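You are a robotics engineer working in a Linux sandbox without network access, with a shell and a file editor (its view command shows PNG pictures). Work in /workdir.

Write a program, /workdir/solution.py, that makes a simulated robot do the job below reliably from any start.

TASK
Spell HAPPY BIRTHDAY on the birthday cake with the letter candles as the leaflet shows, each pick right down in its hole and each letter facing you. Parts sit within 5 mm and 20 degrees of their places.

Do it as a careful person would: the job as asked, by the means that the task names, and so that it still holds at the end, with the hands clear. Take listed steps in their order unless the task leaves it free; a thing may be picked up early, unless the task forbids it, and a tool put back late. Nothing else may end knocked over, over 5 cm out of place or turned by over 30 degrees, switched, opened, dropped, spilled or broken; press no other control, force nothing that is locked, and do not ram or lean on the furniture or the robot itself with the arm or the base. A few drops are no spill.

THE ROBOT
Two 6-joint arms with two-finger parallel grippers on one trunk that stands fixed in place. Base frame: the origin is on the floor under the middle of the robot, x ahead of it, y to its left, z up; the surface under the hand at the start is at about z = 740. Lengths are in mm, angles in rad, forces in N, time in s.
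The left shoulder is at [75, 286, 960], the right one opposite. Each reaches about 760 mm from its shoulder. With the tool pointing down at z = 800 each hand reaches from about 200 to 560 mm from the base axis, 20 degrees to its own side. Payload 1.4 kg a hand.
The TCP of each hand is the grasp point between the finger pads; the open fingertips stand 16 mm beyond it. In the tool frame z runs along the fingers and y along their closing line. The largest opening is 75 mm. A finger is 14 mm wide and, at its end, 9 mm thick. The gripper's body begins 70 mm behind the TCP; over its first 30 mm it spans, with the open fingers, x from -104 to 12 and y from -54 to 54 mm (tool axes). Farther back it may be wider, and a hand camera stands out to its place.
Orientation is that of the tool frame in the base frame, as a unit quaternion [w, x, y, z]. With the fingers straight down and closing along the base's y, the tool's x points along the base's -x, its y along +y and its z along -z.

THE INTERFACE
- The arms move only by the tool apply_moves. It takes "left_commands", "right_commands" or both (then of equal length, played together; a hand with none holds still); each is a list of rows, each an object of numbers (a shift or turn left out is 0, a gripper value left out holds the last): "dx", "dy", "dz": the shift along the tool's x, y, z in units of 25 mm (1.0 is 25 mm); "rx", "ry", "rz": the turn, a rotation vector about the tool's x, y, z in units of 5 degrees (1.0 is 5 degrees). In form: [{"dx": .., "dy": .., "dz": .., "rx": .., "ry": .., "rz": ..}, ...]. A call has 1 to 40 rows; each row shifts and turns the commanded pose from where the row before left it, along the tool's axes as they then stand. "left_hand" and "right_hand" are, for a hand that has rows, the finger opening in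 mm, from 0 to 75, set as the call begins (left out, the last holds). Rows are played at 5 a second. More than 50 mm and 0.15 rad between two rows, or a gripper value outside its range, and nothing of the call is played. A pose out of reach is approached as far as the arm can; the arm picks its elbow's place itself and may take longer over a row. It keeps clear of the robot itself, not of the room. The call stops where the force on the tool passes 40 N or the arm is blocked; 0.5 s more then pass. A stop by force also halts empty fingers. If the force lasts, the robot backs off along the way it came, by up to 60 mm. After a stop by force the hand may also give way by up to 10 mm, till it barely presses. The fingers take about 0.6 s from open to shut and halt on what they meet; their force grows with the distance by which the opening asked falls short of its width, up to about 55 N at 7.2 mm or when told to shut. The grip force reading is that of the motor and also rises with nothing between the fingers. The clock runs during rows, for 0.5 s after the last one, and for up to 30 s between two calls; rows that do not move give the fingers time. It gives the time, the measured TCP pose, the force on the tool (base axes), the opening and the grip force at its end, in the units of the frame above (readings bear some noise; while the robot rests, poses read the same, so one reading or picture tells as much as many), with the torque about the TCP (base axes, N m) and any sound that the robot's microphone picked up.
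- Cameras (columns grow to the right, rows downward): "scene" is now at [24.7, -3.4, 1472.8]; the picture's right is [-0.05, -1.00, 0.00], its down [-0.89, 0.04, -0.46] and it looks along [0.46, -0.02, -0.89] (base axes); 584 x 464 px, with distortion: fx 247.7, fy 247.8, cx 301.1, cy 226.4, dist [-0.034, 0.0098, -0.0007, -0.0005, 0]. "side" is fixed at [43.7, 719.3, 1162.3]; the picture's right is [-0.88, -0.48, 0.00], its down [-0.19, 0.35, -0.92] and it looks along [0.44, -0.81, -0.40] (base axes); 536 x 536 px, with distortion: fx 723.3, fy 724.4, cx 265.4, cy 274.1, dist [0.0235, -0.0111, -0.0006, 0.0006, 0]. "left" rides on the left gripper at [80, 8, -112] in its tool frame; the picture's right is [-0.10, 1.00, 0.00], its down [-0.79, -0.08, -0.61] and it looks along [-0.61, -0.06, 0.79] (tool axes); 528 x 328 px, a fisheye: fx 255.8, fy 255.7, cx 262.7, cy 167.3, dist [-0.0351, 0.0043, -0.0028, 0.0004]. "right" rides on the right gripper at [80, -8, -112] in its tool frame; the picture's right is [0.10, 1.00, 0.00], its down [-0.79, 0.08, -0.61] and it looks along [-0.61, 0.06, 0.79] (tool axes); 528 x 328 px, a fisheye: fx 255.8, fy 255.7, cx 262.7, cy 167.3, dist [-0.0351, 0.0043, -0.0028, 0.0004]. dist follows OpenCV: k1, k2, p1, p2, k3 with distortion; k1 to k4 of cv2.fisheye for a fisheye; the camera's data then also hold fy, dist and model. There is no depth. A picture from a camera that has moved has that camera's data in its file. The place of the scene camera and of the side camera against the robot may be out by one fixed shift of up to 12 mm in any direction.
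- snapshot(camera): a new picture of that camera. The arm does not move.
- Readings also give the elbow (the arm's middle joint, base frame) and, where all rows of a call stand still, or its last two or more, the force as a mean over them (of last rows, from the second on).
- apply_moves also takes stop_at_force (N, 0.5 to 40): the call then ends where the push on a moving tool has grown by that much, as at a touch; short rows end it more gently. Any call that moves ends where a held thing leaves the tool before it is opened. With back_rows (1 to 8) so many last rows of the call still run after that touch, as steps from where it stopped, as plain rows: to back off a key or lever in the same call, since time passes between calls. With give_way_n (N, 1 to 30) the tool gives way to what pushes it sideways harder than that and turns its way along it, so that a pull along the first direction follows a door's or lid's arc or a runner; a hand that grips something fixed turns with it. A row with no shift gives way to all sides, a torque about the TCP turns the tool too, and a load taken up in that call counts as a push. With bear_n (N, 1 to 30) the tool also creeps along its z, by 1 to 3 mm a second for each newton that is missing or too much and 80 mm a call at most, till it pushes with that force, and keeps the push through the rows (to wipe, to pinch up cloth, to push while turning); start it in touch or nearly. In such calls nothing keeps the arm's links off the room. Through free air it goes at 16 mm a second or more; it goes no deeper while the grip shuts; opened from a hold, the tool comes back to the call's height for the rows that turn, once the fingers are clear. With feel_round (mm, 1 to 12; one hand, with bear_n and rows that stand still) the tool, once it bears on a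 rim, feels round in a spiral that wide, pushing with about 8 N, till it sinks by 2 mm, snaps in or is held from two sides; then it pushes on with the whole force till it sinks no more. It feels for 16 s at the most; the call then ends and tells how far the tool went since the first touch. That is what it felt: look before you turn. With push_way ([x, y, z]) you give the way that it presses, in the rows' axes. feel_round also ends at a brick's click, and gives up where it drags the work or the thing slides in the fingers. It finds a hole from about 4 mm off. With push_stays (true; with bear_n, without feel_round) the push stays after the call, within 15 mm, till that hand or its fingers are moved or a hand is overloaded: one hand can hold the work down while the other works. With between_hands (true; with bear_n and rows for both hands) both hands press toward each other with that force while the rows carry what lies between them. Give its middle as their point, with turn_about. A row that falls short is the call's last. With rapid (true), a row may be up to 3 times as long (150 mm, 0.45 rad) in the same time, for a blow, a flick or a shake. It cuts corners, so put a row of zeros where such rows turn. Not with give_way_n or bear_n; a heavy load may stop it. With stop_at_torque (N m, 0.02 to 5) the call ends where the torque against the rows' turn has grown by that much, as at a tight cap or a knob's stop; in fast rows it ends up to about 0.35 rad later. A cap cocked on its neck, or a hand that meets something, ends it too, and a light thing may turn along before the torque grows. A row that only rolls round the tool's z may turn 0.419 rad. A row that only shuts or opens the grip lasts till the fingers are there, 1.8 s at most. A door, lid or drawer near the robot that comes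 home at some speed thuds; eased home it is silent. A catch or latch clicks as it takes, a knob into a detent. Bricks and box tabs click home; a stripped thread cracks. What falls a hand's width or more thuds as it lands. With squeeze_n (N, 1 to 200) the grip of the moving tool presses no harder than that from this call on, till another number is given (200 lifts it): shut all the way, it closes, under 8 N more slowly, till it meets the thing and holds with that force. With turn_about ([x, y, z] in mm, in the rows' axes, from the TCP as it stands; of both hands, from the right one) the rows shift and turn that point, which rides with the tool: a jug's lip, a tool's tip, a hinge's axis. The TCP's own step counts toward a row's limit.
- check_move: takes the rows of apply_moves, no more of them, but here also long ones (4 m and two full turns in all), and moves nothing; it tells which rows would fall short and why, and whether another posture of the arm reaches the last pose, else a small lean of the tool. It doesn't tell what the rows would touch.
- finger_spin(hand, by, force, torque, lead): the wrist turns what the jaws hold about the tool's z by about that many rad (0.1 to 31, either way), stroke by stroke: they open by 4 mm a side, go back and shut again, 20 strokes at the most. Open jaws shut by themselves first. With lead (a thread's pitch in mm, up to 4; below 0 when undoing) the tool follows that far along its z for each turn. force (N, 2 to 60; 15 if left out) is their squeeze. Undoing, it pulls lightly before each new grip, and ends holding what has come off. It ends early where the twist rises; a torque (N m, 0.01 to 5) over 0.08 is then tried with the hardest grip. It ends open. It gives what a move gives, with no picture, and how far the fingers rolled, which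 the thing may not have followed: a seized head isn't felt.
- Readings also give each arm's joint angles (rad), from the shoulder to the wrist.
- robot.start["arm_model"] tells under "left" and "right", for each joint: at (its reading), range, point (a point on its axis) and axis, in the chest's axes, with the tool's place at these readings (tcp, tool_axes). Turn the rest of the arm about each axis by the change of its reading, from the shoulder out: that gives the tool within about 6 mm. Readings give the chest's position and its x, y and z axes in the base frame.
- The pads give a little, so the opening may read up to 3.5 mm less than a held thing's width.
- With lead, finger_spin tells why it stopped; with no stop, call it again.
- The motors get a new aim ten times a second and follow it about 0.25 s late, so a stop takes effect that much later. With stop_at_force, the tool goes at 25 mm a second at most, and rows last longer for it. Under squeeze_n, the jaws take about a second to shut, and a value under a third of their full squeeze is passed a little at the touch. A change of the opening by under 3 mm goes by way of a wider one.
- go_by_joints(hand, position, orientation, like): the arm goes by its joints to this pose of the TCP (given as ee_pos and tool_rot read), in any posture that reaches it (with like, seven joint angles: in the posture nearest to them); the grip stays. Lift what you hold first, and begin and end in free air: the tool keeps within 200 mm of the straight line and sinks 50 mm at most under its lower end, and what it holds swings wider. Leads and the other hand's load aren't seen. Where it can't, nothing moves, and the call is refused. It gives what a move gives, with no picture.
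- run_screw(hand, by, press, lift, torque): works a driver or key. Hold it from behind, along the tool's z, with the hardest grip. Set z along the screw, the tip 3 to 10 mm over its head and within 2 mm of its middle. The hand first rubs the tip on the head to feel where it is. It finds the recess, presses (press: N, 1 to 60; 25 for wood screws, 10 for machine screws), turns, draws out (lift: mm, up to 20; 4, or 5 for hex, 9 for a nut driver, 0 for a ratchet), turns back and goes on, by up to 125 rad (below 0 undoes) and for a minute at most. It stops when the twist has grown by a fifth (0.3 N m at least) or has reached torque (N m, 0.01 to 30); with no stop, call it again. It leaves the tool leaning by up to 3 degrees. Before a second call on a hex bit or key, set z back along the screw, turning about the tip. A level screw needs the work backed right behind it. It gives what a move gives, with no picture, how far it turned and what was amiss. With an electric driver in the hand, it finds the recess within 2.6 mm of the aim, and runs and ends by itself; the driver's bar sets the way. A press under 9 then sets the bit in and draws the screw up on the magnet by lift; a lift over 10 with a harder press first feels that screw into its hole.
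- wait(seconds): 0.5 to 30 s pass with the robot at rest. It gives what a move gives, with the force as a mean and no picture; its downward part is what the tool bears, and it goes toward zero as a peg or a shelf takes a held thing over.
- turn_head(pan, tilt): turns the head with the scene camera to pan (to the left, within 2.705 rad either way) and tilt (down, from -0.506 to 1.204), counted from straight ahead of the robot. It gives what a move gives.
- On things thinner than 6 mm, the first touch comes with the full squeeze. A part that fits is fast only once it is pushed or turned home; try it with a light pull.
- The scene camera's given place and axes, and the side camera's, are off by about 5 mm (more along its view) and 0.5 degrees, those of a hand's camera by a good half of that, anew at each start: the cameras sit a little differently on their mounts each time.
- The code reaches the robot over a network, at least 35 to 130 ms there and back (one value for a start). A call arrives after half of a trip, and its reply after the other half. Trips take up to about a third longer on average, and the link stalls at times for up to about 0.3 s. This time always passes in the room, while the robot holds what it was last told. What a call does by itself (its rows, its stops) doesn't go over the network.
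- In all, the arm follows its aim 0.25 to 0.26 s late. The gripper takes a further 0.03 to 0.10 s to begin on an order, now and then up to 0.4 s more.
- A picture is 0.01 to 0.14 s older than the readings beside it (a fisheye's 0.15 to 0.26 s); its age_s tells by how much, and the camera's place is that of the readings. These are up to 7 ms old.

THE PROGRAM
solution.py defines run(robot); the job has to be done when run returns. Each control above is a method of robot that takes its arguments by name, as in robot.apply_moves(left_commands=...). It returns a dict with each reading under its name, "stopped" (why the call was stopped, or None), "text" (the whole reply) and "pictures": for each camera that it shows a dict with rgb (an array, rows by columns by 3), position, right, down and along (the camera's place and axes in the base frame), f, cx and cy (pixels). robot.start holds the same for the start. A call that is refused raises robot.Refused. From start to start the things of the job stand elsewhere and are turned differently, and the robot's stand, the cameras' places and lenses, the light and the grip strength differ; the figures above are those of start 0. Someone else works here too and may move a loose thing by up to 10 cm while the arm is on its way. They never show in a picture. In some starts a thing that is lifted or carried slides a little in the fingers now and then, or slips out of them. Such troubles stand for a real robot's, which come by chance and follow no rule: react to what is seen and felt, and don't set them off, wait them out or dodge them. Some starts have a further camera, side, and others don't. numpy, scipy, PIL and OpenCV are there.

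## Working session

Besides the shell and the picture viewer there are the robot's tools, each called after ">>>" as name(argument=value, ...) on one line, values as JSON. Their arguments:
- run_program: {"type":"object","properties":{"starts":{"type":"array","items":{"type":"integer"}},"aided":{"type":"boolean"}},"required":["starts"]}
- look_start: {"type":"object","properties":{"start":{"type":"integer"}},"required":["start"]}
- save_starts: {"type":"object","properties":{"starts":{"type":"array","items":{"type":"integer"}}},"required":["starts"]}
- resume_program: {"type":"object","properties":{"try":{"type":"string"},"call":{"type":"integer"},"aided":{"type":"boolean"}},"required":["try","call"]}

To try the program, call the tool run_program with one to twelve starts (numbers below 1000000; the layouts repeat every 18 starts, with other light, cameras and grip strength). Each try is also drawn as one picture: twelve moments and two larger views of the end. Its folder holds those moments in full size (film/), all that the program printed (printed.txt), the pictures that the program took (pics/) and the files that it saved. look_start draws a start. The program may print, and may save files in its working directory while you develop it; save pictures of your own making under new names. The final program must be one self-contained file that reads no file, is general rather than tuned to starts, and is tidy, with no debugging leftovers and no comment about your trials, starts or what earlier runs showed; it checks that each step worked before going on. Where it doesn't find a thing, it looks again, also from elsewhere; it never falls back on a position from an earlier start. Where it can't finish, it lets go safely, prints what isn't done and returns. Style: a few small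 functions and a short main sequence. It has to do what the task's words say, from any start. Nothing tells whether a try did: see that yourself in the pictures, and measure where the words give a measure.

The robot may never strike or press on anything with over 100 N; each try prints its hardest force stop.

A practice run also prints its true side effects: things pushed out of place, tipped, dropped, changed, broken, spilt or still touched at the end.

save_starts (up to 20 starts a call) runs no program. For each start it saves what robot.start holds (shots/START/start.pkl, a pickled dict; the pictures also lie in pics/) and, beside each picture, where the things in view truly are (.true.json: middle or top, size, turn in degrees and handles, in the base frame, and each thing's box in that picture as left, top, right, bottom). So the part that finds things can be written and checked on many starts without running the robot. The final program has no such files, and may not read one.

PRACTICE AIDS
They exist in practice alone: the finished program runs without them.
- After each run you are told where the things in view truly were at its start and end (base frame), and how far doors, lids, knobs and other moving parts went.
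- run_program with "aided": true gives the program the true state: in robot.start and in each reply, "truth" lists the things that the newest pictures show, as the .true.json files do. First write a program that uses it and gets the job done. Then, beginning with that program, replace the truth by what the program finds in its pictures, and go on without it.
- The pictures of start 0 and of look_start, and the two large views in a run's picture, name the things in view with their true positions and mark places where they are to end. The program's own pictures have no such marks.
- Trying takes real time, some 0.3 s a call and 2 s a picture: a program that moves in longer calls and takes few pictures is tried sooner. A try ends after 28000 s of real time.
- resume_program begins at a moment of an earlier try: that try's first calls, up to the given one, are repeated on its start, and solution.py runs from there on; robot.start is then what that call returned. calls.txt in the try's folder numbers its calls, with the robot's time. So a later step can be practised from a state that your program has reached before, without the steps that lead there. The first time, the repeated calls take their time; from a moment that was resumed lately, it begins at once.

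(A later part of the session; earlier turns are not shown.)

>>> run_program(starts=[20,23,24,25,26,27,28,29], aided=true)

```text
start 20: the program ran to its end; ended at 912 s after 634 calls; force stops 0; side effects: none; picture: runs/012_start20/film.png
truly, at the start (base frame, mm): birthday cake middle [471.0, 18.0, 785.0], turned 79.0 degrees; red letter candle middle [505.0, -304.0, 779.0], turned -88.0 degrees; yellow letter candle middle [452.0, 281.0, 779.0], turned -81.0 degrees; blue letter candle middle [514.0, 344.0, 779.0], turned -81.0 degrees; blue letter candle middle [574.0, -273.0, 779.0], turned -87.0 degrees; green letter candle middle [444.0, 332.0, 779.0], turned -81.0 degrees; orange letter candle middle [523.0, 292.0, 779.0], turned -81.0 degrees; purple letter candle middle [509.0, -406.0, 779.0], turned -88.0 degrees; teal letter candle middle [436.0, 384.0, 779.0], turned -81.0 degrees; pink letter candle middle [578.0, -377.0, 779.0], turned -88.0 degrees; red letter candle middle [505.0, 395.0, 779.0], turned -81.0 degrees; brown letter candle middle [503.0, -250.0, 779.0], turned -87.0 degrees; yellow letter candle middle [576.0, -325.0, 779.0], turned -88.0 degrees; green letter candle middle [507.0, -354.0, 779.0], turned -88.0 degrees; pale candle block middle [494.0, 340.0, 755.0], turned -81.0 degrees; dark candle block middle [556.0, -327.0, 755.0], turned -88.0 degrees
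truly, at the end (base frame, mm): birthday cake middle [400.0, -5.0, 785.0], turned -92.0 degrees; red letter candle middle [370.0, -18.0, 807.0], turned -92.0 degrees; yellow letter candle middle [427.0, 21.0, 807.0], turned -92.0 degrees; blue letter candle middle [427.0, -5.0, 807.0], turned -92.0 degrees; blue letter candle middle [426.0, -32.0, 807.0], turned -93.0 degrees; green letter candle middle [425.0, -59.0, 807.0], turned -92.0 degrees; orange letter candle middle [374.0, 90.0, 807.0], turned -92.0 degrees; purple letter candle middle [372.0, 63.0, 807.0], turned -94.0 degrees; teal letter candle middle [372.0, 37.0, 807.0], turned -92.0 degrees; pink letter candle middle [371.0, 10.0, 807.0], turned -93.0 degrees; red letter candle middle [429.0, 47.0, 807.0], turned -92.0 degrees; brown letter candle middle [369.0, -43.0, 807.0], turned -93.0 degrees; yellow letter candle middle [368.0, -70.0, 807.0], turned -94.0 degrees; green letter candle middle [366.0, -96.0, 807.0], turned -93.0 degrees; pale candle block middle [494.0, 340.0, 755.0], turned -81.0 degrees; dark candle block middle [557.0, -327.0, 755.0], turned -88.0 degrees
3 P the pick doesn't go right down

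start 23: the program ran to its end; ended at 476 s after 317 calls; force stops 2, the hardest at 40 N; side effects: bd p4 is still touched; picture: runs/012_start23/film.png
truly, at the start (base frame, mm): birthday cake middle [472.0, 40.0, 785.0], turned 173.0 degrees; red letter candle middle [530.0, -263.0, 779.0], turned -87.0 degrees; yellow letter candle middle [371.0, 267.0, 779.0], turned -107.0 degrees; blue letter candle middle [454.0, 297.0, 779.0], turned -107.0 degrees; blue letter candle middle [599.0, -231.0, 779.0], turned -87.0 degrees; green letter candle middle [386.0, 317.0, 779.0], turned -107.0 degrees; orange letter candle middle [440.0, 246.0, 779.0], turned -107.0 degrees; purple letter candle middle [536.0, -365.0, 779.0], turned -87.0 degrees; teal letter candle middle [401.0, 366.0, 779.0], turned -107.0 degrees; pink letter candle middle [604.0, -335.0, 779.0], turned -87.0 degrees; red letter candle middle [468.0, 346.0, 779.0], turned -107.0 degrees; brown letter candle middle [528.0, -209.0, 779.0], turned -87.0 degrees; yellow letter candle middle [601.0, -283.0, 779.0], turned -87.0 degrees; green letter candle middle [533.0, -313.0, 779.0], turned -87.0 degrees; pale candle block middle [434.0, 302.0, 755.0], turned -107.0 degrees; dark candle block middle [582.0, -285.0, 755.0], turned -87.0 degrees
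truly, at the end (base frame, mm): birthday cake middle [427.0, 15.0, 785.0], turned -91.0 degrees; red letter candle middle [530.0, -263.0, 779.0], turned -87.0 degrees; yellow letter candle middle [453.0, 42.0, 807.0], turned -91.0 degrees; blue letter candle middle [454.0, 16.0, 807.0], turned -91.0 degrees; blue letter candle middle [246.0, -465.0, 964.0], turned -177.0 degrees; green letter candle middle [386.0, 317.0, 779.0], turned -107.0 degrees; orange letter candle middle [439.0, 247.0, 779.0], turned -107.0 degrees; purple letter candle middle [536.0, -365.0, 779.0], turned -87.0 degrees; teal letter candle middle [401.0, 366.0, 779.0], turned -107.0 degrees; pink letter candle middle [604.0, -335.0, 779.0], turned -87.0 degrees; red letter candle middle [454.0, 67.0, 807.0], turned -91.0 degrees; brown letter candle middle [528.0, -209.0, 779.0], turned -87.0 degrees; yellow letter candle middle [601.0, -283.0, 779.0], turned -87.0 degrees; green letter candle middle [533.0, -313.0, 779.0], turned -87.0 degrees; pale candle block middle [434.0, 302.0, 755.0], turned -107.0 degrees; dark candle block middle [582.0, -285.0, 755.0], turned -87.0 degrees
3 P a move was cut short (stopped in row 1 (right hand): the force on the tool passed its limit at 40 N (the readings are from after the stop); the commanded pose is now the measured one)
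3 P the pick doesn't go right down
3 P the pick doesn't go right down

start 24: the program ran to its end; ended at 985 s after 1206 calls; force stops 0; side effects: none; picture: runs/012_start24/film.png
truly, at the start (base frame, mm): birthday cake middle [321.0, 20.0, 785.0], turned 164.0 degrees; red letter candle middle [284.0, -211.0, 779.0], turned -108.0 degrees; yellow letter candle middle [228.0, 222.0, 779.0], turned -66.0 degrees; blue letter candle middle [271.0, 299.0, 779.0], turned -66.0 degrees; blue letter candle middle [359.0, -207.0, 779.0], turned -108.0 degrees; green letter candle middle [207.0, 270.0, 779.0], turned -66.0 degrees; orange letter candle middle [293.0, 252.0, 779.0], turned -66.0 degrees; purple letter candle middle [251.0, -308.0, 779.0], turned -108.0 degrees; teal letter candle middle [186.0, 317.0, 779.0], turned -66.0 degrees; pink letter candle middle [326.0, -306.0, 779.0], turned -108.0 degrees; red letter candle middle [249.0, 346.0, 779.0], turned -66.0 degrees; brown letter candle middle [301.0, -160.0, 779.0], turned -108.0 degrees; yellow letter candle middle [342.0, -256.0, 779.0], turned -108.0 degrees; green letter candle middle [268.0, -259.0, 779.0], turned -108.0 degrees; dark candle block middle [324.0, -251.0, 755.0], turned -108.0 degrees; pale candle block middle [253.0, 290.0, 755.0], turned -66.0 degrees
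truly, at the end (base frame, mm): birthday cake middle [410.0, 32.0, 785.0], turned -90.0 degrees; red letter candle middle [283.0, -211.0, 779.0], turned -109.0 degrees; yellow letter candle middle [228.0, 222.0, 779.0], turned -66.0 degrees; blue letter candle middle [271.0, 299.0, 779.0], turned -66.0 degrees; blue letter candle middle [359.0, -207.0, 779.0], turned -109.0 degrees; green letter candle middle [207.0, 270.0, 779.0], turned -66.0 degrees; orange letter candle middle [381.0, 125.0, 807.0], turned -90.0 degrees; purple letter candle middle [380.0, 99.0, 807.0], turned -91.0 degrees; teal letter candle middle [186.0, 317.0, 779.0], turned -66.0 degrees; pink letter candle middle [380.0, 46.0, 807.0], turned -90.0 degrees; red letter candle middle [249.0, 346.0, 779.0], turned -66.0 degrees; brown letter candle middle [301.0, -160.0, 779.0], turned -109.0 degrees; yellow letter candle middle [342.0, -256.0, 779.0], turned -109.0 degrees; green letter candle middle [267.0, -259.0, 779.0], turned -109.0 degrees; pale candle block middle [253.0, 290.0, 755.0], turned -66.0 degrees; dark candle block middle [323.0, -251.0, 755.0], turned -109.0 degrees
0 H the left hand can't reach the candle
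0 H the left hand can't reach the candle
0 H the left hand can't reach the candle
1 A the left hand can't reach the candle
1 A the left hand can't reach the candle
1 A the left hand can't reach the candle
2 P the left hand can't reach the candle
2 P the left hand can't reach the candle
2 P the left hand can't reach the candle
3 P the left hand can't reach the candle
3 P the left hand can't reach the candle
3 P the left hand can't reach the candle
4 Y the left hand can't reach the candle
4 Y the left hand can't reach the candle
4 Y the left hand can't reach the candle
6 I the right hand can't reach the candle
7 R the left hand can't reach the candle
7 R the left hand can't reach the candle
7 R the left hand can't reach the candle
9 H the left hand can't reach the candle
9 H the left hand can't reach the candle
9 H the left hand can't reach the candle
10 D no D is to be seen
10 D the D isn't where it should be
10 D no D is to be seen
11 A the left hand can't reach the candle
11 A the left hand can't reach the candle
11 A the left hand can't reach the candle
12 Y the left hand can't reach the candle
12 Y the left hand can't reach the candle
12 Y the left hand can't reach the candle

start 25: the program ran to its end; ended at 845 s after 571 calls; force stops 0; side effects: none; picture: runs/012_start25/film.png
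truly, at the start (base frame, mm): birthday cake middle [389.0, -78.0, 785.0], turned -26.0 degrees; red letter candle middle [458.0, -360.0, 779.0], turned -94.0 degrees; yellow letter candle middle [386.0, 163.0, 779.0], turned -69.0 degrees; blue letter candle middle [434.0, 236.0, 779.0], turned -69.0 degrees; blue letter candle middle [530.0, -338.0, 779.0], turned -94.0 degrees; green letter candle middle [368.0, 211.0, 779.0], turned -69.0 degrees; orange letter candle middle [453.0, 188.0, 779.0], turned -69.0 degrees; purple letter candle middle [451.0, -463.0, 779.0], turned -94.0 degrees; teal letter candle middle [350.0, 260.0, 779.0], turned -69.0 degrees; pink letter candle middle [522.0, -442.0, 779.0], turned -94.0 degrees; red letter candle middle [415.0, 285.0, 779.0], turned -69.0 degrees; brown letter candle middle [462.0, -307.0, 779.0], turned -94.0 degrees; yellow letter candle middle [526.0, -390.0, 779.0], turned -94.0 degrees; green letter candle middle [454.0, -411.0, 779.0], turned -94.0 degrees; pale candle block middle [416.0, 229.0, 755.0], turned -69.0 degrees; dark candle block middle [506.0, -389.0, 755.0], turned -94.0 degrees
truly, at the end (base frame, mm): birthday cake middle [400.0, -77.0, 785.0], turned -90.0 degrees; red letter candle middle [370.0, -91.0, 807.0], turned -91.0 degrees; yellow letter candle middle [427.0, -49.0, 807.0], turned -90.0 degrees; blue letter candle middle [427.0, -76.0, 807.0], turned -91.0 degrees; blue letter candle middle [427.0, -102.0, 807.0], turned -91.0 degrees; green letter candle middle [426.0, -130.0, 807.0], turned -91.0 degrees; orange letter candle middle [371.0, 17.0, 807.0], turned -90.0 degrees; purple letter candle middle [369.0, -11.0, 807.0], turned -90.0 degrees; teal letter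 candle middle [370.0, -36.0, 807.0], turned -90.0 degrees; pink letter candle middle [370.0, -62.0, 807.0], turned -91.0 degrees; red letter candle middle [427.0, -23.0, 807.0], turned -90.0 degrees; brown letter candle middle [370.0, -115.0, 807.0], turned -91.0 degrees; yellow letter candle middle [370.0, -143.0, 807.0], turned -91.0 degrees; green letter candle middle [369.0, -168.0, 807.0], turned -91.0 degrees; dark candle block middle [506.0, -389.0, 755.0], turned -94.0 degrees; pale candle block middle [416.0, 229.0, 755.0], turned -69.0 degrees

start 26: the program crashed; ended at 171 s after 110 calls; force stops 0; side effects: none; picture: runs/012_start26/film.png
truly, at the start (base frame, mm): birthday cake middle [452.0, -38.0, 785.0], turned 85.0 degrees; red letter candle middle [465.0, -367.0, 779.0], turned -122.0 degrees; yellow letter candle middle [430.0, 249.0, 779.0], turned -66.0 degrees; blue letter candle middle [474.0, 325.0, 779.0], turned -66.0 degrees; blue letter candle middle [540.0, -381.0, 779.0], turned -122.0 degrees; green letter candle middle [409.0, 297.0, 779.0], turned -66.0 degrees; orange letter candle middle [495.0, 278.0, 779.0], turned -66.0 degrees; purple letter candle middle [411.0, -455.0, 779.0], turned -122.0 degrees; teal letter candle middle [388.0, 344.0, 779.0], turned -66.0 degrees; pink letter candle middle [484.0, -469.0, 779.0], turned -122.0 degrees; red letter candle middle [452.0, 373.0, 779.0], turned -66.0 degrees; brown letter candle middle [494.0, -323.0, 779.0], turned -122.0 degrees; yellow letter candle middle [512.0, -425.0, 779.0], turned -122.0 degrees; green letter candle middle [438.0, -410.0, 779.0], turned -122.0 degrees; pale candle block middle [456.0, 317.0, 755.0], turned -66.0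 degrees; dark candle block middle [495.0, -416.0, 755.0], turned -122.0 degrees
truly, at the end (base frame, mm): birthday cake middle [355.0, 5.0, 785.0], turned 29.0 degrees; red letter candle middle [465.0, -367.0, 779.0], turned -122.0 degrees; yellow letter candle middle [430.0, 249.0, 779.0], turned -66.0 degrees; blue letter candle middle [474.0, 325.0, 779.0], turned -66.0 degrees; blue letter candle middle [540.0, -381.0, 779.0], turned -122.0 degrees; green letter candle middle [409.0, 297.0, 779.0], turned -66.0 degrees; orange letter candle middle [495.0, 278.0, 779.0], turned -66.0 degrees; purple letter candle middle [411.0, -455.0, 779.0], turned -122.0 degrees; teal letter candle middle [388.0, 344.0, 779.0], turned -66.0 degrees; pink letter candle middle [484.0, -469.0, 779.0], turned -122.0 degrees; red letter candle middle [452.0, 373.0, 779.0], turned -66.0 degrees; brown letter candle middle [494.0, -323.0, 779.0], turned -122.0 degrees; yellow letter candle middle [512.0, -425.0, 779.0], turned -122.0 degrees; green letter candle middle [438.0, -410.0, 779.0], turned -122.0 degrees; pale candle block middle [456.0, 317.0, 755.0], turned -66.0 degrees; candle leaflet middle [708.0, -15.0, 873.0], turned -86.0 degrees
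Traceback (most recent call last):
  File "solution.py", line 1103, in run
    try: main(robot)
         ~~~~^^^^^^^
  File "solution.py", line 1084, in main
    face_cake(room)
    ~~~~~~~~~^^^^^^
  File "solution.py", line 748, in face_cake
    slide_cake(room, routes)
    ~~~~~~~~~~^^^^^^^^^^^^^^
  File "solution.py", line 735, in slide_cake
    follow(routes, 2, last - 1, 8)
    ~~~~~~^^^^^^^^^^^^^^^^^^^^^^^^
  File "solution.py", line 725, in follow
    play(filled)
    ~~~~^^^^^^^^
  File "solution.py", line 183, in play
    reply = next(iter(routes)).robot.apply_moves(**rows, **options)
Refused: row 20 steps farther than a row can; nothing moved

start 27: the program ran to its end; ended at 832 s after 578 calls; force stops 0; side effects: none; picture: runs/012_start27/film.png
truly, at the start (base frame, mm): birthday cake middle [406.0, 114.0, 785.0], turned -137.0 degrees; red letter candle middle [417.0, -214.0, 779.0], turned -90.0 degrees; yellow letter candle middle [342.0, 369.0, 779.0], turned -89.0 degrees; blue letter candle middle [412.0, 422.0, 779.0], turned -89.0 degrees; blue letter candle middle [488.0, -186.0, 779.0], turned -90.0 degrees; green letter candle middle [342.0, 421.0, 779.0], turned -89.0 degrees; orange letter candle middle [414.0, 370.0, 779.0], turned -89.0 degrees; purple letter candle middle [418.0, -316.0, 779.0], turned -90.0 degrees; teal letter candle middle [341.0, 473.0, 779.0], turned -89.0 degrees; pink letter candle middle [487.0, -290.0, 779.0], turned -90.0 degrees; red letter candle middle [411.0, 474.0, 779.0], turned -89.0 degrees; brown letter candle middle [418.0, -160.0, 779.0], turned -90.0 degrees; yellow letter candle middle [487.0, -238.0, 779.0], turned -90.0 degrees; green letter candle middle [417.0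, -264.0, 779.0], turned -90.0 degrees; pale candle block middle [392.0, 421.0, 755.0], turned -89.0 degrees; dark candle block middle [468.0, -239.0, 755.0], turned -90.0 degrees
truly, at the end (base frame, mm): birthday cake middle [402.0, 51.0, 785.0], turned -90.0 degrees; red letter candle middle [372.0, 37.0, 807.0], turned -91.0 degrees; yellow letter candle middle [429.0, 79.0, 807.0], turned -91.0 degrees; blue letter candle middle [429.0, 52.0, 807.0], turned -90.0 degrees; blue letter candle middle [428.0, 26.0, 807.0], turned -91.0 degrees; green letter candle middle [428.0, -1.0, 807.0], turned -91.0 degrees; orange letter candle middle [373.0, 145.0, 807.0], turned -90.0 degrees; purple letter candle middle [372.0, 118.0, 807.0], turned -91.0 degrees; teal letter candle middle [372.0, 92.0, 807.0], turned -90.0 degrees; pink letter candle middle [372.0, 65.0, 807.0], turned -91.0 degrees; red letter candle middle [429.0, 105.0, 807.0], turned -90.0 degrees; brown letter candle middle [372.0, 12.0, 807.0], turned -91.0 degrees; yellow letter candle middle [370.0, -14.0, 807.0], turned -90.0 degrees; green letter candle middle [371.0, -41.0, 807.0], turned -91.0 degrees; pale candle block middle [392.0, 421.0, 755.0], turned -89.0 degrees; dark candle block middle [468.0, -239.0, 755.0], turned -90.0 degrees

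start 28: the program ran to its end; ended at 908 s after 601 calls; force stops 0; side effects: none; picture: runs/012_start28/film.png
truly, at the start (base frame, mm): birthday cake middle [518.0, -34.0, 785.0], turned 159.0 degrees; red letter candle middle [512.0, -336.0, 779.0], turned -86.0 degrees; yellow letter candle middle [479.0, 265.0, 779.0], turned -86.0 degrees; blue letter candle middle [546.0, 322.0, 779.0], turned -86.0 degrees; blue letter candle middle [580.0, -304.0, 779.0], turned -86.0 degrees; green letter candle middle [476.0, 317.0, 779.0], turned -86.0 degrees; orange letter candle middle [550.0, 270.0, 779.0], turned -86.0 degrees; purple letter candle middle [518.0, -439.0, 779.0], turned -86.0 degrees; teal letter candle middle [473.0, 369.0, 779.0], turned -86.0 degrees; pink letter candle middle [587.0, -408.0, 779.0], turned -86.0 degrees; red letter candle middle [542.0, 373.0, 779.0], turned -86.0 degrees; brown letter candle middle [509.0, -283.0, 779.0], turned -86.0 degrees; yellow letter candle middle [583.0, -356.0, 779.0], turned -86.0 degrees; green letter candle middle [515.0, -387.0, 779.0], turned -86.0 degrees; pale candle block middle [526.0, 320.0, 755.0], turned -86.0 degrees; dark candle block middle [564.0, -358.0, 755.0], turned -86.0 degrees
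truly, at the end (base frame, mm): birthday cake middle [416.0, -2.0, 785.0], turned -92.0 degrees; red letter candle middle [385.0, -15.0, 807.0], turned -92.0 degrees; yellow letter candle middle [443.0, 25.0, 807.0], turned -92.0 degrees; blue letter candle middle [442.0, -2.0, 807.0], turned -92.0 degrees; blue letter candle middle [441.0, -28.0, 807.0], turned -92.0 degrees; green letter candle middle [440.0, -55.0, 807.0], turned -92.0 degrees; orange letter candle middle [389.0, 93.0, 807.0], turned -92.0 degrees; purple letter candle middle [389.0, 67.0, 807.0], turned -91.0 degrees; teal letter candle middle [387.0, 40.0, 807.0], turned -92.0 degrees; pink letter candle middle [386.0, 14.0, 807.0], turned -92.0 degrees; red letter candle middle [444.0, 51.0, 807.0], turned -92.0 degrees; brown letter candle middle [384.0, -39.0, 807.0], turned -92.0 degrees; yellow letter candle middle [383.0, -68.0, 807.0], turned -92.0 degrees; green letter candle middle [382.0, -92.0, 807.0], turned -92.0 degrees; pale candle block middle [527.0, 320.0, 755.0], turned -86.0 degrees; dark candle block middle [563.0, -358.0, 755.0], turned -86.0 degrees

start 29: the program ran to its end; ended at 904 s after 602 calls; force stops 0; side effects: none; picture: runs/012_start29/film.png
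truly, at the start (base frame, mm): birthday cake middle [504.0, 30.0, 785.0], turned -173.0 degrees; red letter candle middle [527.0, -240.0, 779.0], turned -112.0 degrees; yellow letter candle middle [455.0, 302.0, 779.0], turned -104.0 degrees; blue letter candle middle [536.0, 335.0, 779.0], turned -104.0 degrees; blue letter candle middle [602.0, -242.0, 779.0], turned -112.0 degrees; green letter candle middle [468.0, 352.0, 779.0], turned -104.0 degrees; orange letter candle middle [524.0, 284.0, 779.0], turned -104.0 degrees; purple letter candle middle [487.0, -335.0, 779.0], turned -112.0 degrees; teal letter candle middle [481.0, 402.0, 779.0], turned -104.0 degrees; pink letter candle middle [562.0, -338.0, 779.0], turned -112.0 degrees; red letter candle middle [548.0, 386.0, 779.0], turned -104.0 degrees; brown letter candle middle [548.0, -191.0, 779.0], turned -112.0 degrees; yellow letter candle middle [582.0, -290.0, 779.0], turned -112.0 degrees; green letter candle middle [507.0, -287.0, 779.0], turned -112.0 degrees; pale candle block middle [517.0, 339.0, 755.0], turned -104.0 degrees; dark candle block middle [564.0, -283.0, 755.0], turned -112.0 degrees
truly, at the end (base frame, mm): birthday cake middle [412.0, -2.0, 785.0], turned -94.0 degrees; red letter candle middle [381.0, -14.0, 807.0], turned -94.0 degrees; yellow letter candle middle [440.0, 24.0, 807.0], turned -94.0 degrees; blue letter candle middle [438.0, -3.0, 807.0], turned -94.0 degrees; blue letter candle middle [438.0, -30.0, 807.0], turned -94.0 degrees; green letter candle middle [435.0, -56.0, 807.0], turned -94.0 degrees; orange letter candle middle [388.0, 93.0, 807.0], turned -94.0 degrees; purple letter candle middle [387.0, 67.0, 807.0], turned -94.0 degrees; teal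 letter candle middle [385.0, 41.0, 807.0], turned -95.0 degrees; pink letter candle middle [383.0, 14.0, 807.0], turned -94.0 degrees; red letter candle middle [442.0, 50.0, 807.0], turned -94.0 degrees; brown letter candle middle [379.0, -39.0, 807.0], turned -94.0 degrees; yellow letter candle middle [378.0, -65.0, 807.0], turned -93.0 degrees; green letter candle middle [375.0, -91.0, 807.0], turned -94.0 degrees; pale candle block middle [516.0, 339.0, 755.0], turned -104.0 degrees; dark candle block middle [563.0, -283.0, 755.0], turned -112.0 degrees
```

```bash
cd /workdir && ls && cat build.sh && wc -l src/*.py && cat src/a_core.py src/b_cake.py src/c_calib.py
```

```text
__pycache__
an1.py
an10.py
an11.py
an12.py
an13.py
an14.py
an15.py
an16.py
an17.py
an2.py
an3.py
an4.py
an5.py
an6.py
an7.py
an8.py
an9.py
build.sh
exp_base.py
geo.py
hues.pkl
kin.py
mont.py
off.py
pics
pnp1.pkl
pnp2.pkl
runs
shots
show.py
show2.py
show3.py
solution.py
src
src_v1
start0
summ.py
v
#!/bin/bash
# usage: build.sh main_part  (development build)
cd /workdir; cat src/[a-c]_*.py $(ls src/[d-y]_*.py 2>/dev/null) src/dev.py src/$1.py > solution.py
cat >> solution.py <<'F'
def run(robot):
    try: main(robot)
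    finally: save_log(robot)
F
python -m py_compile solution.py
  300 src/a_core.py
  105 src/b_cake.py
  133 src/c_calib.py
   50 src/d_table.py
   33 src/dev.py
  163 src/e_turn.py
   26 src/exp2.py
   36 src/exp3.py
   22 src/exp4.py
   15 src/exp5.py
   22 src/exp6.py
   23 src/exp7.py
  114 src/f_candle.py
  180 src/g_place.py
 1222 total
from contextlib import suppress
from functools import cached_property

import cv2
import numpy as np
from scipy import ndimage
from scipy.optimize import least_squares
from scipy.spatial.transform import Rotation

JOINTS = [0, 1, 3, 4, 5, 6]
PLAY = np.radians([0.14, 0, 0, 0, 0, 0])
WHITE = np.float32([1.07, 1, 0.9])
STIFFNESS = np.array([80e3, 80e3, 80e3, 10e3, 10e3, 10e3])  # N mm a radian


# ---------------------------------------------------------------- poses (4 x 4 matrices, mm)

def pose(position=(0, 0, 0), rotation=np.eye(3)):
    matrix = np.eye(4)
    matrix[:3, :3], matrix[:3, 3] = rotation, position
    return matrix


def turn(axis, degrees):
    return cv2.Rodrigues(np.radians(degrees) * np.eye(3)["xyz".index(axis)])[0]


def rotvec(rotation):
    return Rotation.from_matrix(rotation[:3, :3]).as_rotvec()


def carry(frame, points):
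    return np.asarray(points, float) @ frame[:3, :3].T + frame[:3, 3]


def inv(frame):
    return pose(-frame[:3, 3] @ frame[:3, :3], frame[:3, :3].T)


def shifted(frame, shift):
    return pose(frame[:3, 3] + shift, frame[:3, :3])


def nudged(frame, change):
    """The frame turned in its place (degrees) and shifted (mm)."""
    return pose(frame[:3, 3] + change[3:], cv2.Rodrigues(np.radians(change[:3]))[0] @ frame[:3, :3])


def heading(frame):
    return np.degrees(np.arctan2(frame[1, 0], frame[0, 0]))


def wrap(degrees):
    return (degrees + 180) % 360 - 180


def attitude(yaw, lean=0.0, roll=0.0):
    """Fingers down, the hand camera looking toward yaw, the hand leaning back toward its camera."""
    return turn("z", yaw) @ turn("x", roll) @ turn("y", -lean) @ np.diag([-1.0, 1.0, -1.0])


def blend(first, last, share):
    swing = cv2.Rodrigues(rotvec(inv(first) @ last) * share)[0]
    return pose(first[:3, 3] + share * (last[:3, 3] - first[:3, 3]), first[:3, :3] @ swing)


def eased(count):
    share = np.arange(1, count + 1) / count
    return (share + (1 - np.cos(np.pi * share)) / 2) / 2


# ---------------------------------------------------------------- arms

class Trouble(Exception):
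    """A step didn't work."""


class Arm:
    """An arm whose joints and camera read wrong by constant errors, which calibration finds."""

    def __init__(self, robot, hand):
        self.robot, self.hand, self.side = robot, hand, 1 if hand == "left" else -1
        model, chest = robot.start["arm_model"][hand], np.array(robot.start["chest position"])
        self.zero, self.limits, self.pivots, self.axes = (
            np.array(model[key])[JOINTS] for key in ("at", "range", "point", "axis"))
        self.pivots = self.pivots + chest
        self.home = pose(chest + model["tcp"], Rotation.from_matrix(np.transpose(model["tool_axes"])).as_matrix())
        self.errors, self.white = np.zeros(12), WHITE
        self.held = None  # the pose of a held candle in the tool's frame
        self.joints = self.followed = self.zero
        self.note(robot.start)
        self.aim, self.told = self.joints, self.read
        self.mount = inv(self.read) @ View(robot.start["pictures"][hand]).camera

    def note(self, reply):
        w, x, y, z = reply[self.hand + "_tool_rot"]
        self.read = pose(reply[self.hand + "_ee_pos"], Rotation.from_quat([x, y, z, w]).as_matrix())
        self.joints = np.array(reply[self.hand + "_joint angles"])[JOINTS]
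        self.followed = np.clip(self.followed, self.joints - PLAY, self.joints + PLAY)
        self.force = np.array(reply[self.hand + "_wrist_force"])  #DEV
        self.width = reply[self.hand + "_width"]

    def forward(self, angles):
        """The tool's pose and its Jacobian at these true joint angles."""
        frame, axes, pivots = np.eye(4), [], []
        for axis, pivot, angle in zip(self.axes, self.pivots, angles - self.zero):
            axes.append(frame[:3, :3] @ axis)
            pivots.append(carry(frame, pivot))
            swing = cv2.Rodrigues(axis * angle)[0]
            frame = frame @ pose(pivot - swing @ pivot, swing)
        frame = frame @ self.home
        return frame, np.vstack([np.cross(axes, frame[:3, 3] - pivots).T, np.transpose(axes)])

    def tool(self, joints=None):
        """Where the tool truly is at these joint readings, or now."""
        return self.forward((self.followed if joints is None else joints) + self.errors[:6])[0]

    def eye(self):
        """The hand camera's pose in the tool's frame."""
        return nudged(self.mount, self.errors[6:])

    def solve(self, goal, margin=0.02):
        """Joint readings that put the tool at a true pose, or None if it is out of reach."""
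        low, high = self.limits[:, 0] + margin, self.limits[:, 1] - margin
        low[2] = max(low[2], 0.2 + margin)
        toward = goal[:2, 3] - self.pivots[0, :2]
        bearing = np.arctan2(toward[1], toward[0])
        roll = np.radians(wrap(heading(goal) + 180 - np.degrees(bearing)))
        joints = np.clip([-self.side * bearing, 0.6, 1.4, 1.0, 1.57, self.side * roll], low, high)
        weight = np.array([1, 1, 1, 200, 200, 200.0])
        for _ in range(25):
            frame, jacobian = self.forward(joints + self.errors[:6])
            error = np.r_[goal[:3, 3] - frame[:3, 3], rotvec(goal @ inv(frame))] * weight
            if np.linalg.norm(error) < 0.1:
                return joints
            jacobian = jacobian * weight[:, None]
            step = np.linalg.solve(jacobian.T @ jacobian + 25 * np.eye(6), jacobian.T @ error)
            joints = np.clip(joints + step * min(1, 0.4 / np.abs(step).max()), low, high)
        return None

    def angles(self, goal):
        joints = self.solve(goal, 0.0)
        if joints is None:
            raise Trouble(f"the {self.hand} hand can't reach {goal[:3, 3].round()}")
        return joints

    def pressing(self, joints, force):
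        """The command that keeps the soft arm at these joint readings while the tool pushes with this force."""
        return joints + force @ self.forward(joints)[1][:3] / STIFFNESS

    def route(self, goal, shares, straight):
        """Joint readings on the way to the goal: in a straight line, or with all joints turning evenly."""
        if straight:
            return [self.angles(blend(self.tool(self.aim), goal, share)) for share in shares]
        return list(self.aim + np.outer(shares, self.angles(goal) - self.aim))

    def rows(self, route):
        path = [self.told] + [self.forward(joints)[0] for joints in route]
        steps = [inv(first) @ last for first, last in zip(path, path[1:])]
        return [dict(zip(("dx", "dy", "dz", "rx", "ry", "rz"), [*step[:3, 3] / 25, *np.degrees(rotvec(step)) / 5]))
                for step in steps]

    def relearn(self):
        """In free air the command is where the arm is, whatever became of it in a move that was cut short."""
        self.aim, self.told = self.joints, self.read

    def look(self):
        """A picture from the hand at rest, with the camera's true pose."""
        reply = self.robot.wait(seconds=0.5)
        self.note(reply)
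        trace_move(self, reply)  #DEV
        view = snap(self.robot, self.hand)
        view.camera, view.white = self.tool() @ self.eye(), self.white
        return view


def play(routes, opening=None, **options):
    """Lead the arms along their lists of joint readings."""
    if opening is not None:
        options.update({arm.hand + "_hand": opening for arm in routes})
    for first in range(0, max(map(len, routes.values())), 40):
        rows = {arm.hand + "_commands": arm.rows(route[first:first + 40]) for arm, route in routes.items()}
        reply = next(iter(routes)).robot.apply_moves(**rows, **options)
        halted = bool(reply["stopped"]) or "out of reach" in reply["text"]
        for arm in routes:
            arm.note(reply)
            arm.aim = routes[arm][first:first + 40][-1]
            arm.told = arm.forward(arm.aim)[0]
            trace_move(arm, reply)  #DEV
            if halted:
                arm.relearn()
        if halted:
            raise Trouble(f"a move was cut short ({reply['stopped'] or 'out of reach'})")


def passes(routes):
    """Whether the robot would follow these routes without falling short."""
    rows = {}
    for arm, route in routes.items():
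        legs = np.linspace([arm.aim] + route[:-1], route, min(40 // len(route), 6) + 1, axis=1)[:, 1:]
        rows[arm.hand + "_commands"] = arm.rows(legs.reshape(-1, 6))
    text = next(iter(routes)).robot.check_move(**rows)["text"]
    if "short by" in text: dbg("check:", text[:300])  #DEV
    return "short by" not in text


def move(goals, step=30.0, rest=1, straight=False, **options):
    """Move one arm or both, by at most about step mm a row, and let them come to rest."""
    count = 1
    while True:
        routes = {arm: arm.route(goal, eased(count), straight) for arm, goal in goals.items()}
        paths = [[arm.told] + [arm.forward(joints)[0] for joints in route] for arm, route in routes.items()]
        steps = [inv(a) @ b for path in paths for a, b in zip(path, path[1:])]
        excess = max(max(np.linalg.norm(s[:3, 3]) / step, np.linalg.norm(rotvec(s)) / 0.14) for s in steps)
        if excess <= 1:
            return play({arm: route + route[-1:] * rest for arm, route in routes.items()}, **options)
        count = int(np.ceil(count * excess))


def reach(arm, goal, **options):
    """Go to a pose, if the arm can."""
    joints = arm.solve(goal, 0.05)
    if joints is None or not passes({arm: [joints]}):
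        return False
    move({arm: goal}, **options)
    return True


def steer(arm, error, **options):
    """Shift the command by the tool's error, whatever the lag between the two."""
    move({arm: shifted(arm.tool(arm.aim), error)}, straight=True, **options)


def settle(arm, goal, within=1.0):
    """Work the soft arm onto a pose near by."""
    for _ in range(4):
        if np.linalg.norm(goal[:3, 3] - arm.tool()[:3, 3]) < within:
            break
        move({arm: arm.tool(arm.aim + 0.8 * (arm.angles(goal) - arm.followed))})


# ---------------------------------------------------------------- cameras

class View:
    """A picture and the pose of its camera."""

    def __init__(self, picture):
        self.rgb, self.fisheye = np.asarray(picture["rgb"]), picture["model"] == "fisheye"
        self.focal = np.array([picture["f"], picture["fy"]])
        self.centre = np.array([picture["cx"], picture["cy"]])
        self.dist = np.array(picture["dist"], float)
        axes = np.transpose([picture["right"], picture["down"], picture["along"]])
        self.camera = pose(picture["position"], Rotation.from_matrix(axes).as_matrix())
        self.log = np.log(self.rgb.astype(np.float32) + 10)
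        self.white, self.backdrops = WHITE, ON_CAKE + WOODS

    @cached_property
    def tints(self):
        return tints(self)

    def pixels(self, points, camera):
        """Where points show, given the camera's pose in their frame."""
        x, y, z = np.moveaxis(carry(inv(camera), points), -1, 0)
        k = self.dist
        if self.fisheye:
            radius = np.hypot(x, y) + 1e-9
            angle = np.arctan2(radius, z)
            scale = angle * np.polyval([*k[::-1], 1], np.minimum(angle, 1.3) ** 2) / radius
            return np.stack([x * scale, y * scale], -1) * self.focal + self.centre
        x, y = x / np.maximum(z, 1), y / np.maximum(z, 1)
        r2 = np.minimum(x * x + y * y, 4)
        scale = np.polyval([k[4], k[1], k[0], 1], r2)
        return np.stack([x * scale + 2 * k[2] * x * y + k[3] * (r2 + 2 * x * x),
                         y * scale + 2 * k[3] * x * y + k[2] * (r2 + 2 * y * y)], -1) * self.focal + self.centre

    def rays(self, pixels, camera):
        undistort = cv2.fisheye.undistortPoints if self.fisheye else cv2.undistortPoints
        flat = ((np.reshape(pixels, (-1, 1, 2)) - self.centre) / self.focal).astype(float)
        rays = np.c_[undistort(flat, np.eye(3), self.dist).reshape(-1, 2), np.ones(len(flat))]
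        return rays / np.linalg.norm(rays, axis=1, keepdims=True) @ camera[:3, :3].T

    def on_level(self, pixels, camera, z):
        rays = self.rays(pixels, camera)
        return camera[:3, 3] + rays * (z - camera[2, 3]) / rays[:, 2:]

    def sample(self, image, points, camera):
        """The image's values at a grid of points; 0 outside the picture."""
        return cv2.remap(image, self.pixels(points, camera).astype(np.float32), None, cv2.INTER_LINEAR)


def grid(half_x, half_y, step, z=0.0):
    x, y = np.meshgrid(np.arange(-half_x, half_x + step / 2, step), np.arange(-half_y, half_y + step / 2, step))
    return np.stack([x, y, np.full_like(x, z, float)], -1)


def snap(robot, camera):
    reply = robot.snapshot(camera=camera)
    trace_snap(camera, reply)  #DEV
    return View(reply["pictures"][camera])



# ---------------------------------------------------------------- finding the cake
# The cake's frame: x along the writing, y toward the strawberries, z up from the icing.

TABLE, BLOCK_TOP, ICING, CLEAR = 740.0, 770.0, 800.0, 905.0
BOARD = np.array([135.0, 85.0])
HOLES = np.array([[26 * (i - 2), 28, 0] for i in range(5)] + [[26 * (i - 3.5), -28, 0] for i in range(8)], float)


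def flat(x, y, degrees, z=ICING):
    return pose([x, y, z], turn("z", degrees))


def peaks(score, least, size):
    """Sub-pixel places (column, row) of the local maxima, the highest first."""
    rows, columns = np.nonzero(((score == ndimage.maximum_filter(score, size)) & (score > least))[1:-1, 1:-1])
    found = []
    for r, c in sorted(zip(rows + 1, columns + 1), key=lambda at: -score[at]):
        lines = score[r, c - 1:c + 2], score[r - 1:r + 2, c]
        found.append([c, r] + np.array([(a - b) / (2 * (a + b - 2 * m) - 1e-9) for a, m, b in lines]))
    return np.reshape(found, (-1, 2))


def cake_pattern(points, lean):
    """How pink the cake's top is at these points, seen from a direction that leans so."""
    edge = np.max(np.abs(points[..., :2] - [0, 1.4]) - [115.6, 66.8], -1)
    pink = 0.5 * np.exp(-(edge / 4.5) ** 2)
    for hole in HOLES:
        pink += 0.4 * np.exp(-np.sum((points - hole) ** 2, -1) / 36)
    for x in (-92, 92):
        pink += 0.8 * (np.linalg.norm(points[..., :2] - [x, 41] - 12 * lean, axis=-1) < 13)
    return pink.astype(np.float32), edge < 10


def spot_cake(view, middle=(420, 0), reach=330, least=0.4):
    """The cake's pose by its rim, rings and strawberries, or None if it isn't in this view."""
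    camera, pinkness = view.camera, np.clip(view.log @ np.float32([1, -2, 1]), -0.3, 0.8)

    def best(frame, half, step, turns):
        plan = carry(frame, grid(half, half, step))
        seen = view.sample(pinkness, plan, camera)
        ray = (frame[:3, 3] - camera[:3, 3]) @ frame[:3, :3]
        patch, found = grid(144, 144, step), []
        for degrees in turns:
            spin = turn("z", degrees)
            pattern, mask = cake_pattern(patch @ spin, (ray @ spin)[:2] / max(-ray[2], 1))
            kernel = (pattern - pattern[mask].mean()) * mask
            score = cv2.matchTemplate(seen, kernel / np.sum(kernel ** 2), cv2.TM_CCORR)
            r, c = np.unravel_index(score.argmax(), score.shape)
            likeness = np.corrcoef(seen[r:r + len(mask), c:c + len(mask)][mask], pattern[mask])[0, 1]
            found.append((score[r, c], likeness, frame @ flat(c * step + 144 - half, r * step + 144 - half, degrees, 0)))
        return max(found, key=lambda fit: fit[0])

    _, _, rough = best(flat(*middle, 0), reach, 4, range(0, 360, 4))
    _, likeness, cake = best(rough, 153, 1.5, np.arange(-4, 4.1, 0.5))
    STATE["likeness"] = _, likeness  #DEV
    return cake if likeness > least else None


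def ring_pixels(view, camera):
    """The middles of the red rings that are in full view, given the camera's pose in the cake's frame."""
    step, half = 0.75, np.array([165.0, 105.0])
    radius = np.linalg.norm(grid(8.25, 8.25, step), axis=-1)
    ring = np.exp(-((radius - 4.7) / 1.9) ** 2).astype(np.float32)
    red = view.sample(view.log[..., 0] - view.log[..., 1], grid(*half, step), camera)
    likeness = cv2.matchTemplate(red, ring, cv2.TM_CCOEFF_NORMED)
    contrast = cv2.matchTemplate(red, ring, cv2.TM_CCOEFF) / (ring.var() * ring.size)
    spots = peaks(np.where(contrast > 0.2, likeness, 0), 0.78, 11) * step + 8.25 - half
    return view.pixels(np.c_[spots, np.zeros(len(spots))], camera)


def fit_rings(view, guess, rings, holes, spread, gate):
    """The camera's pose in the cake's frame that puts the rings on the holes, and the holes that agree."""
    change = np.zeros(6)
    if not len(rings) or not len(holes):
        return guess, holes[:0]
    for gate in (gate, gate, 2.5):
        gaps = np.linalg.norm(view.on_level(rings, nudged(guess, change), 0)[:, None] - holes, axis=2)
        near = gaps.min(1) < gate
        matched, spots = holes[gaps.argmin(1)[near]], rings[near]
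        fit = least_squares(lambda c: np.r_[(view.pixels(matched, nudged(guess, c)) - spots).ravel() / 0.2, c / spread],
                            change, loss="soft_l1")
        change = fit.x
    return nudged(guess, change), matched[np.linalg.norm(fit.fun[:-6].reshape(-1, 2), axis=1) < 3]


def sight_cake(view, guess):
    """The camera's pose over the empty cake from a rough guess, or None if the rings don't settle it."""
    spread, rings = np.array([5, 5, 5, 30, 30, 30]), ring_pixels(view, guess)
    if len(rings) < 8:
        return None
    shifts = (HOLES[:, None] - view.on_level(rings, guess, 0)).reshape(-1, 3)
    votes = np.exp(-np.sum((shifts[:, None] - shifts) ** 2, 2) / 50).sum(1)
    tried = []
    for shift in shifts[np.argsort(-votes)]:
        if len(tried) < 4 and np.linalg.norm(shift) < 60 and all(np.linalg.norm(shift - s) > 7 for s in tried):
            tried.append(shift)
    fits = [fit_rings(view, shifted(guess, shift), rings, HOLES, spread, 10) for shift in tried]
    counts = [len(matched) for _, matched in fits]
    camera, matched = fits[np.argmax(counts)]
    if len(matched) < 8 or any(len(m) == len(matched) and np.linalg.norm(c - camera) > 5 for c, m in fits):
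        return None
    camera, matched = fit_rings(view, camera, ring_pixels(view, camera), HOLES, spread, 3)
    return camera if min(np.sum(matched[:, 1] > 0), np.sum(matched[:, 1] < 0)) >= 2 else None


# ---------------------------------------------------------------- calibration on the cake's rings

FINGERTIPS = np.array([[5.0, -38.8, 16.0], [5.0, 38.8, 16.0]])


def rise(arm):
    """Lift the hand clear: first slowly and straight up, then, at the end of its reach, a little inward too."""
    for lift, step in ((32, 8), (np.inf, 30)):
        tool = arm.tool(arm.aim)
        inward = (arm.pivots[0] - tool[:3, 3]) * [1, 1, 0]
        ways = [[0, 0, min(lift, CLEAR - tool[2, 3])] + pull * inward for pull in (0, 0.03, 0.06, 0.1)]
        ways = [way for way in ways if way[2] > 5 and arm.solve(shifted(tool, way)) is not None]
        if ways:
            steer(arm, ways[0], step=step, rest=0)


def park(*arms):
    """Take the hands up and out of the head camera's way."""
    goals = {arm: pose([230, 480 * arm.side, 980], attitude(0)) for arm in arms}
    for arm in arms:
        with suppress(Trouble):
            rise(arm)
        if np.linalg.norm(arm.read[:3, 3] - arm.told[:3, 3]) > 10:
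            arm.relearn()
    if any(np.linalg.norm(arm.tool() - goal) > 10 for arm, goal in goals.items()):
        move(goals)


def find_cake(robot):
    """The cake's pose as the head camera sees it, if need be with the head turned."""
    pan, tilt = robot.start["head pan, tilt"]
    for aside in (0, 0.3, -0.3):
        if aside:
            robot.turn_head(pan=pan + aside, tilt=tilt)
        view = snap(robot, "scene")
        cake = spot_cake(view)
        if cake is not None:
            return cake, view
    raise Trouble("the cake isn't to be seen")


def apart(first, last):
    """How far the cake's ends lie apart in two poses."""
    ends = [[130, 0, 0], [-130, 0, 0]]
    return np.linalg.norm(carry(first, ends) - carry(last, ends), axis=1).max()


def viewpoint(arm, point, rotation, distance):
    """The tool's pose from which the camera has the point in clear view, just short of the fingers."""
    sight = arm.eye()[:3, 3] + distance * np.array([-0.36, 0, 0.93])
    return pose(point - rotation @ sight, rotation)


def fingertips(arm, views):
    """The pixels of both open fingertips: what stays dark in every picture is finger."""
    light = np.max([view.rgb[..., 0] for view in views], 0).astype(np.float32)
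    found = []
    for column, row in views[0].pixels(FINGERTIPS, arm.mount).astype(int):
        window = cv2.resize(light[row - 25:row + 25, column - 25:column + 25], None, fx=4, fy=4)
        labels, count = ndimage.label(window < np.mean(np.percentile(window, [3, 60])))
        rows, columns = np.nonzero(labels == labels.flat[window[-1].argmin() + window[:-1].size])
        found.append((np.array([columns[rows < rows.min() + 6].mean(), rows.min()]) - 1.5) / 4 + [column - 25, row - 25])
    return np.array(found)


def sightings(arm, cake):
    """Joint readings, pictures and the camera's true pose in the cake's frame, in varied postures."""
    found = []
    postures = [(-35, 30, 0, 215), (25, 10, 15, 260), (0, 5, -15, 200), (-60, 10, 15, 215), (-90, 25, 0, 190),
                (-100, 10, -12, 250), (-80, 35, 10, 215), (-45, 20, -15, 200), (-10, 25, 0, 260), (-70, 25, -10, 200),
                (10, 35, -10, 215), (-30, 10, 0, 200), (-50, 40, 10, 250)]
    for yaw, lean, roll, distance in postures:
        goal = viewpoint(arm, cake[:3, 3], attitude(arm.side * yaw, lean, arm.side * roll), distance)
        if len(found) < 7 and reach(arm, goal, opening=75):
            view = arm.look()
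            camera = sight_cake(view, inv(cake) @ view.camera)
            if camera is not None:
                found.append((arm.followed, view, camera))
    park(arm)
    return found


def fit_errors(seen, cake):
    """Set the arms' errors so that all sightings agree on one pose of the cake. Gives it, and the sightings that do."""
    tips = {arm: fingertips(arm, [view for _, view, _ in found]) for arm, found in seen.items()}

    def apply(values):
        for i, arm in enumerate(seen):
            arm.errors = values[4 + 12 * i:16 + 12 * i]
        return shifted(cake, values[:3]) @ flat(0, 0, values[3], 0)

    def misses(values):
        frame, gaps, others = apply(values), [], list(values / spread)
        for arm, found in seen.items():
            for joints, view, camera in found:
                model, true = arm.tool(joints) @ arm.eye(), frame @ camera
                gaps += [*(model[:3, 3] - true[:3, 3]), *np.degrees(rotvec(model @ inv(true))) / 0.2]
            others += list((view.pixels(FINGERTIPS, arm.eye()) - tips[arm]).ravel())
        return np.r_[others, gaps]

    spread = np.r_[15, 15, 1.5, 1.5, np.tile([0.04] * 6 + [0.4] * 3 + [4] * 3, len(seen))]
    fit = least_squares(misses, np.zeros(len(spread)), x_scale=spread, loss="soft_l1", f_scale=2)
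    gaps = fit.fun[len(spread) + 4 * len(seen):]
    STATE["tips"] = tips  #DEV
    dbg("calibration", fit.x[:4], "rms", gaps.reshape(-1, 6).std(0), "tips", fit.fun[len(spread):len(spread) + 8], *[(len(seen[a]), np.degrees(a.errors[:6]), a.errors[6:]) for a in seen])  #DEV
    worst = iter(np.abs(gaps).reshape(-1, 6).max(1))
    return apply(fit.x), {arm: [sighting for sighting in found if next(worst) < 6] for arm, found in seen.items()}


def balance(arm, found):
    """Take the icing's colour for the hand camera's white."""
    icing = np.median([view.sample(view.log, grid(100, 12, 4), camera) for _, view, camera in found], (1, 2))
    arm.white = np.exp(np.median(icing - icing[:, 1:2], 0))


def calibrate(robot, arms):
    """Find both arms' errors. Gives the head camera's error."""
    cake, _ = find_cake(robot)
    for _ in range(4):
        seen, before = {}, cake
        for arm in arms:
            seen[arm] = sightings(arm, before)
            cake, _ = find_cake(robot)
            if apart(cake, before) > 5 or len(seen[arm]) < 4:
                break
            balance(arm, seen[arm])
        else:
            _, seen = fit_errors(seen, cake)
            if min(map(len, seen.values())) >= 4:
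                return fit_errors(seen, cake)[0] @ inv(cake)
    raise Trouble("the hand cameras don't make out the cake")
```

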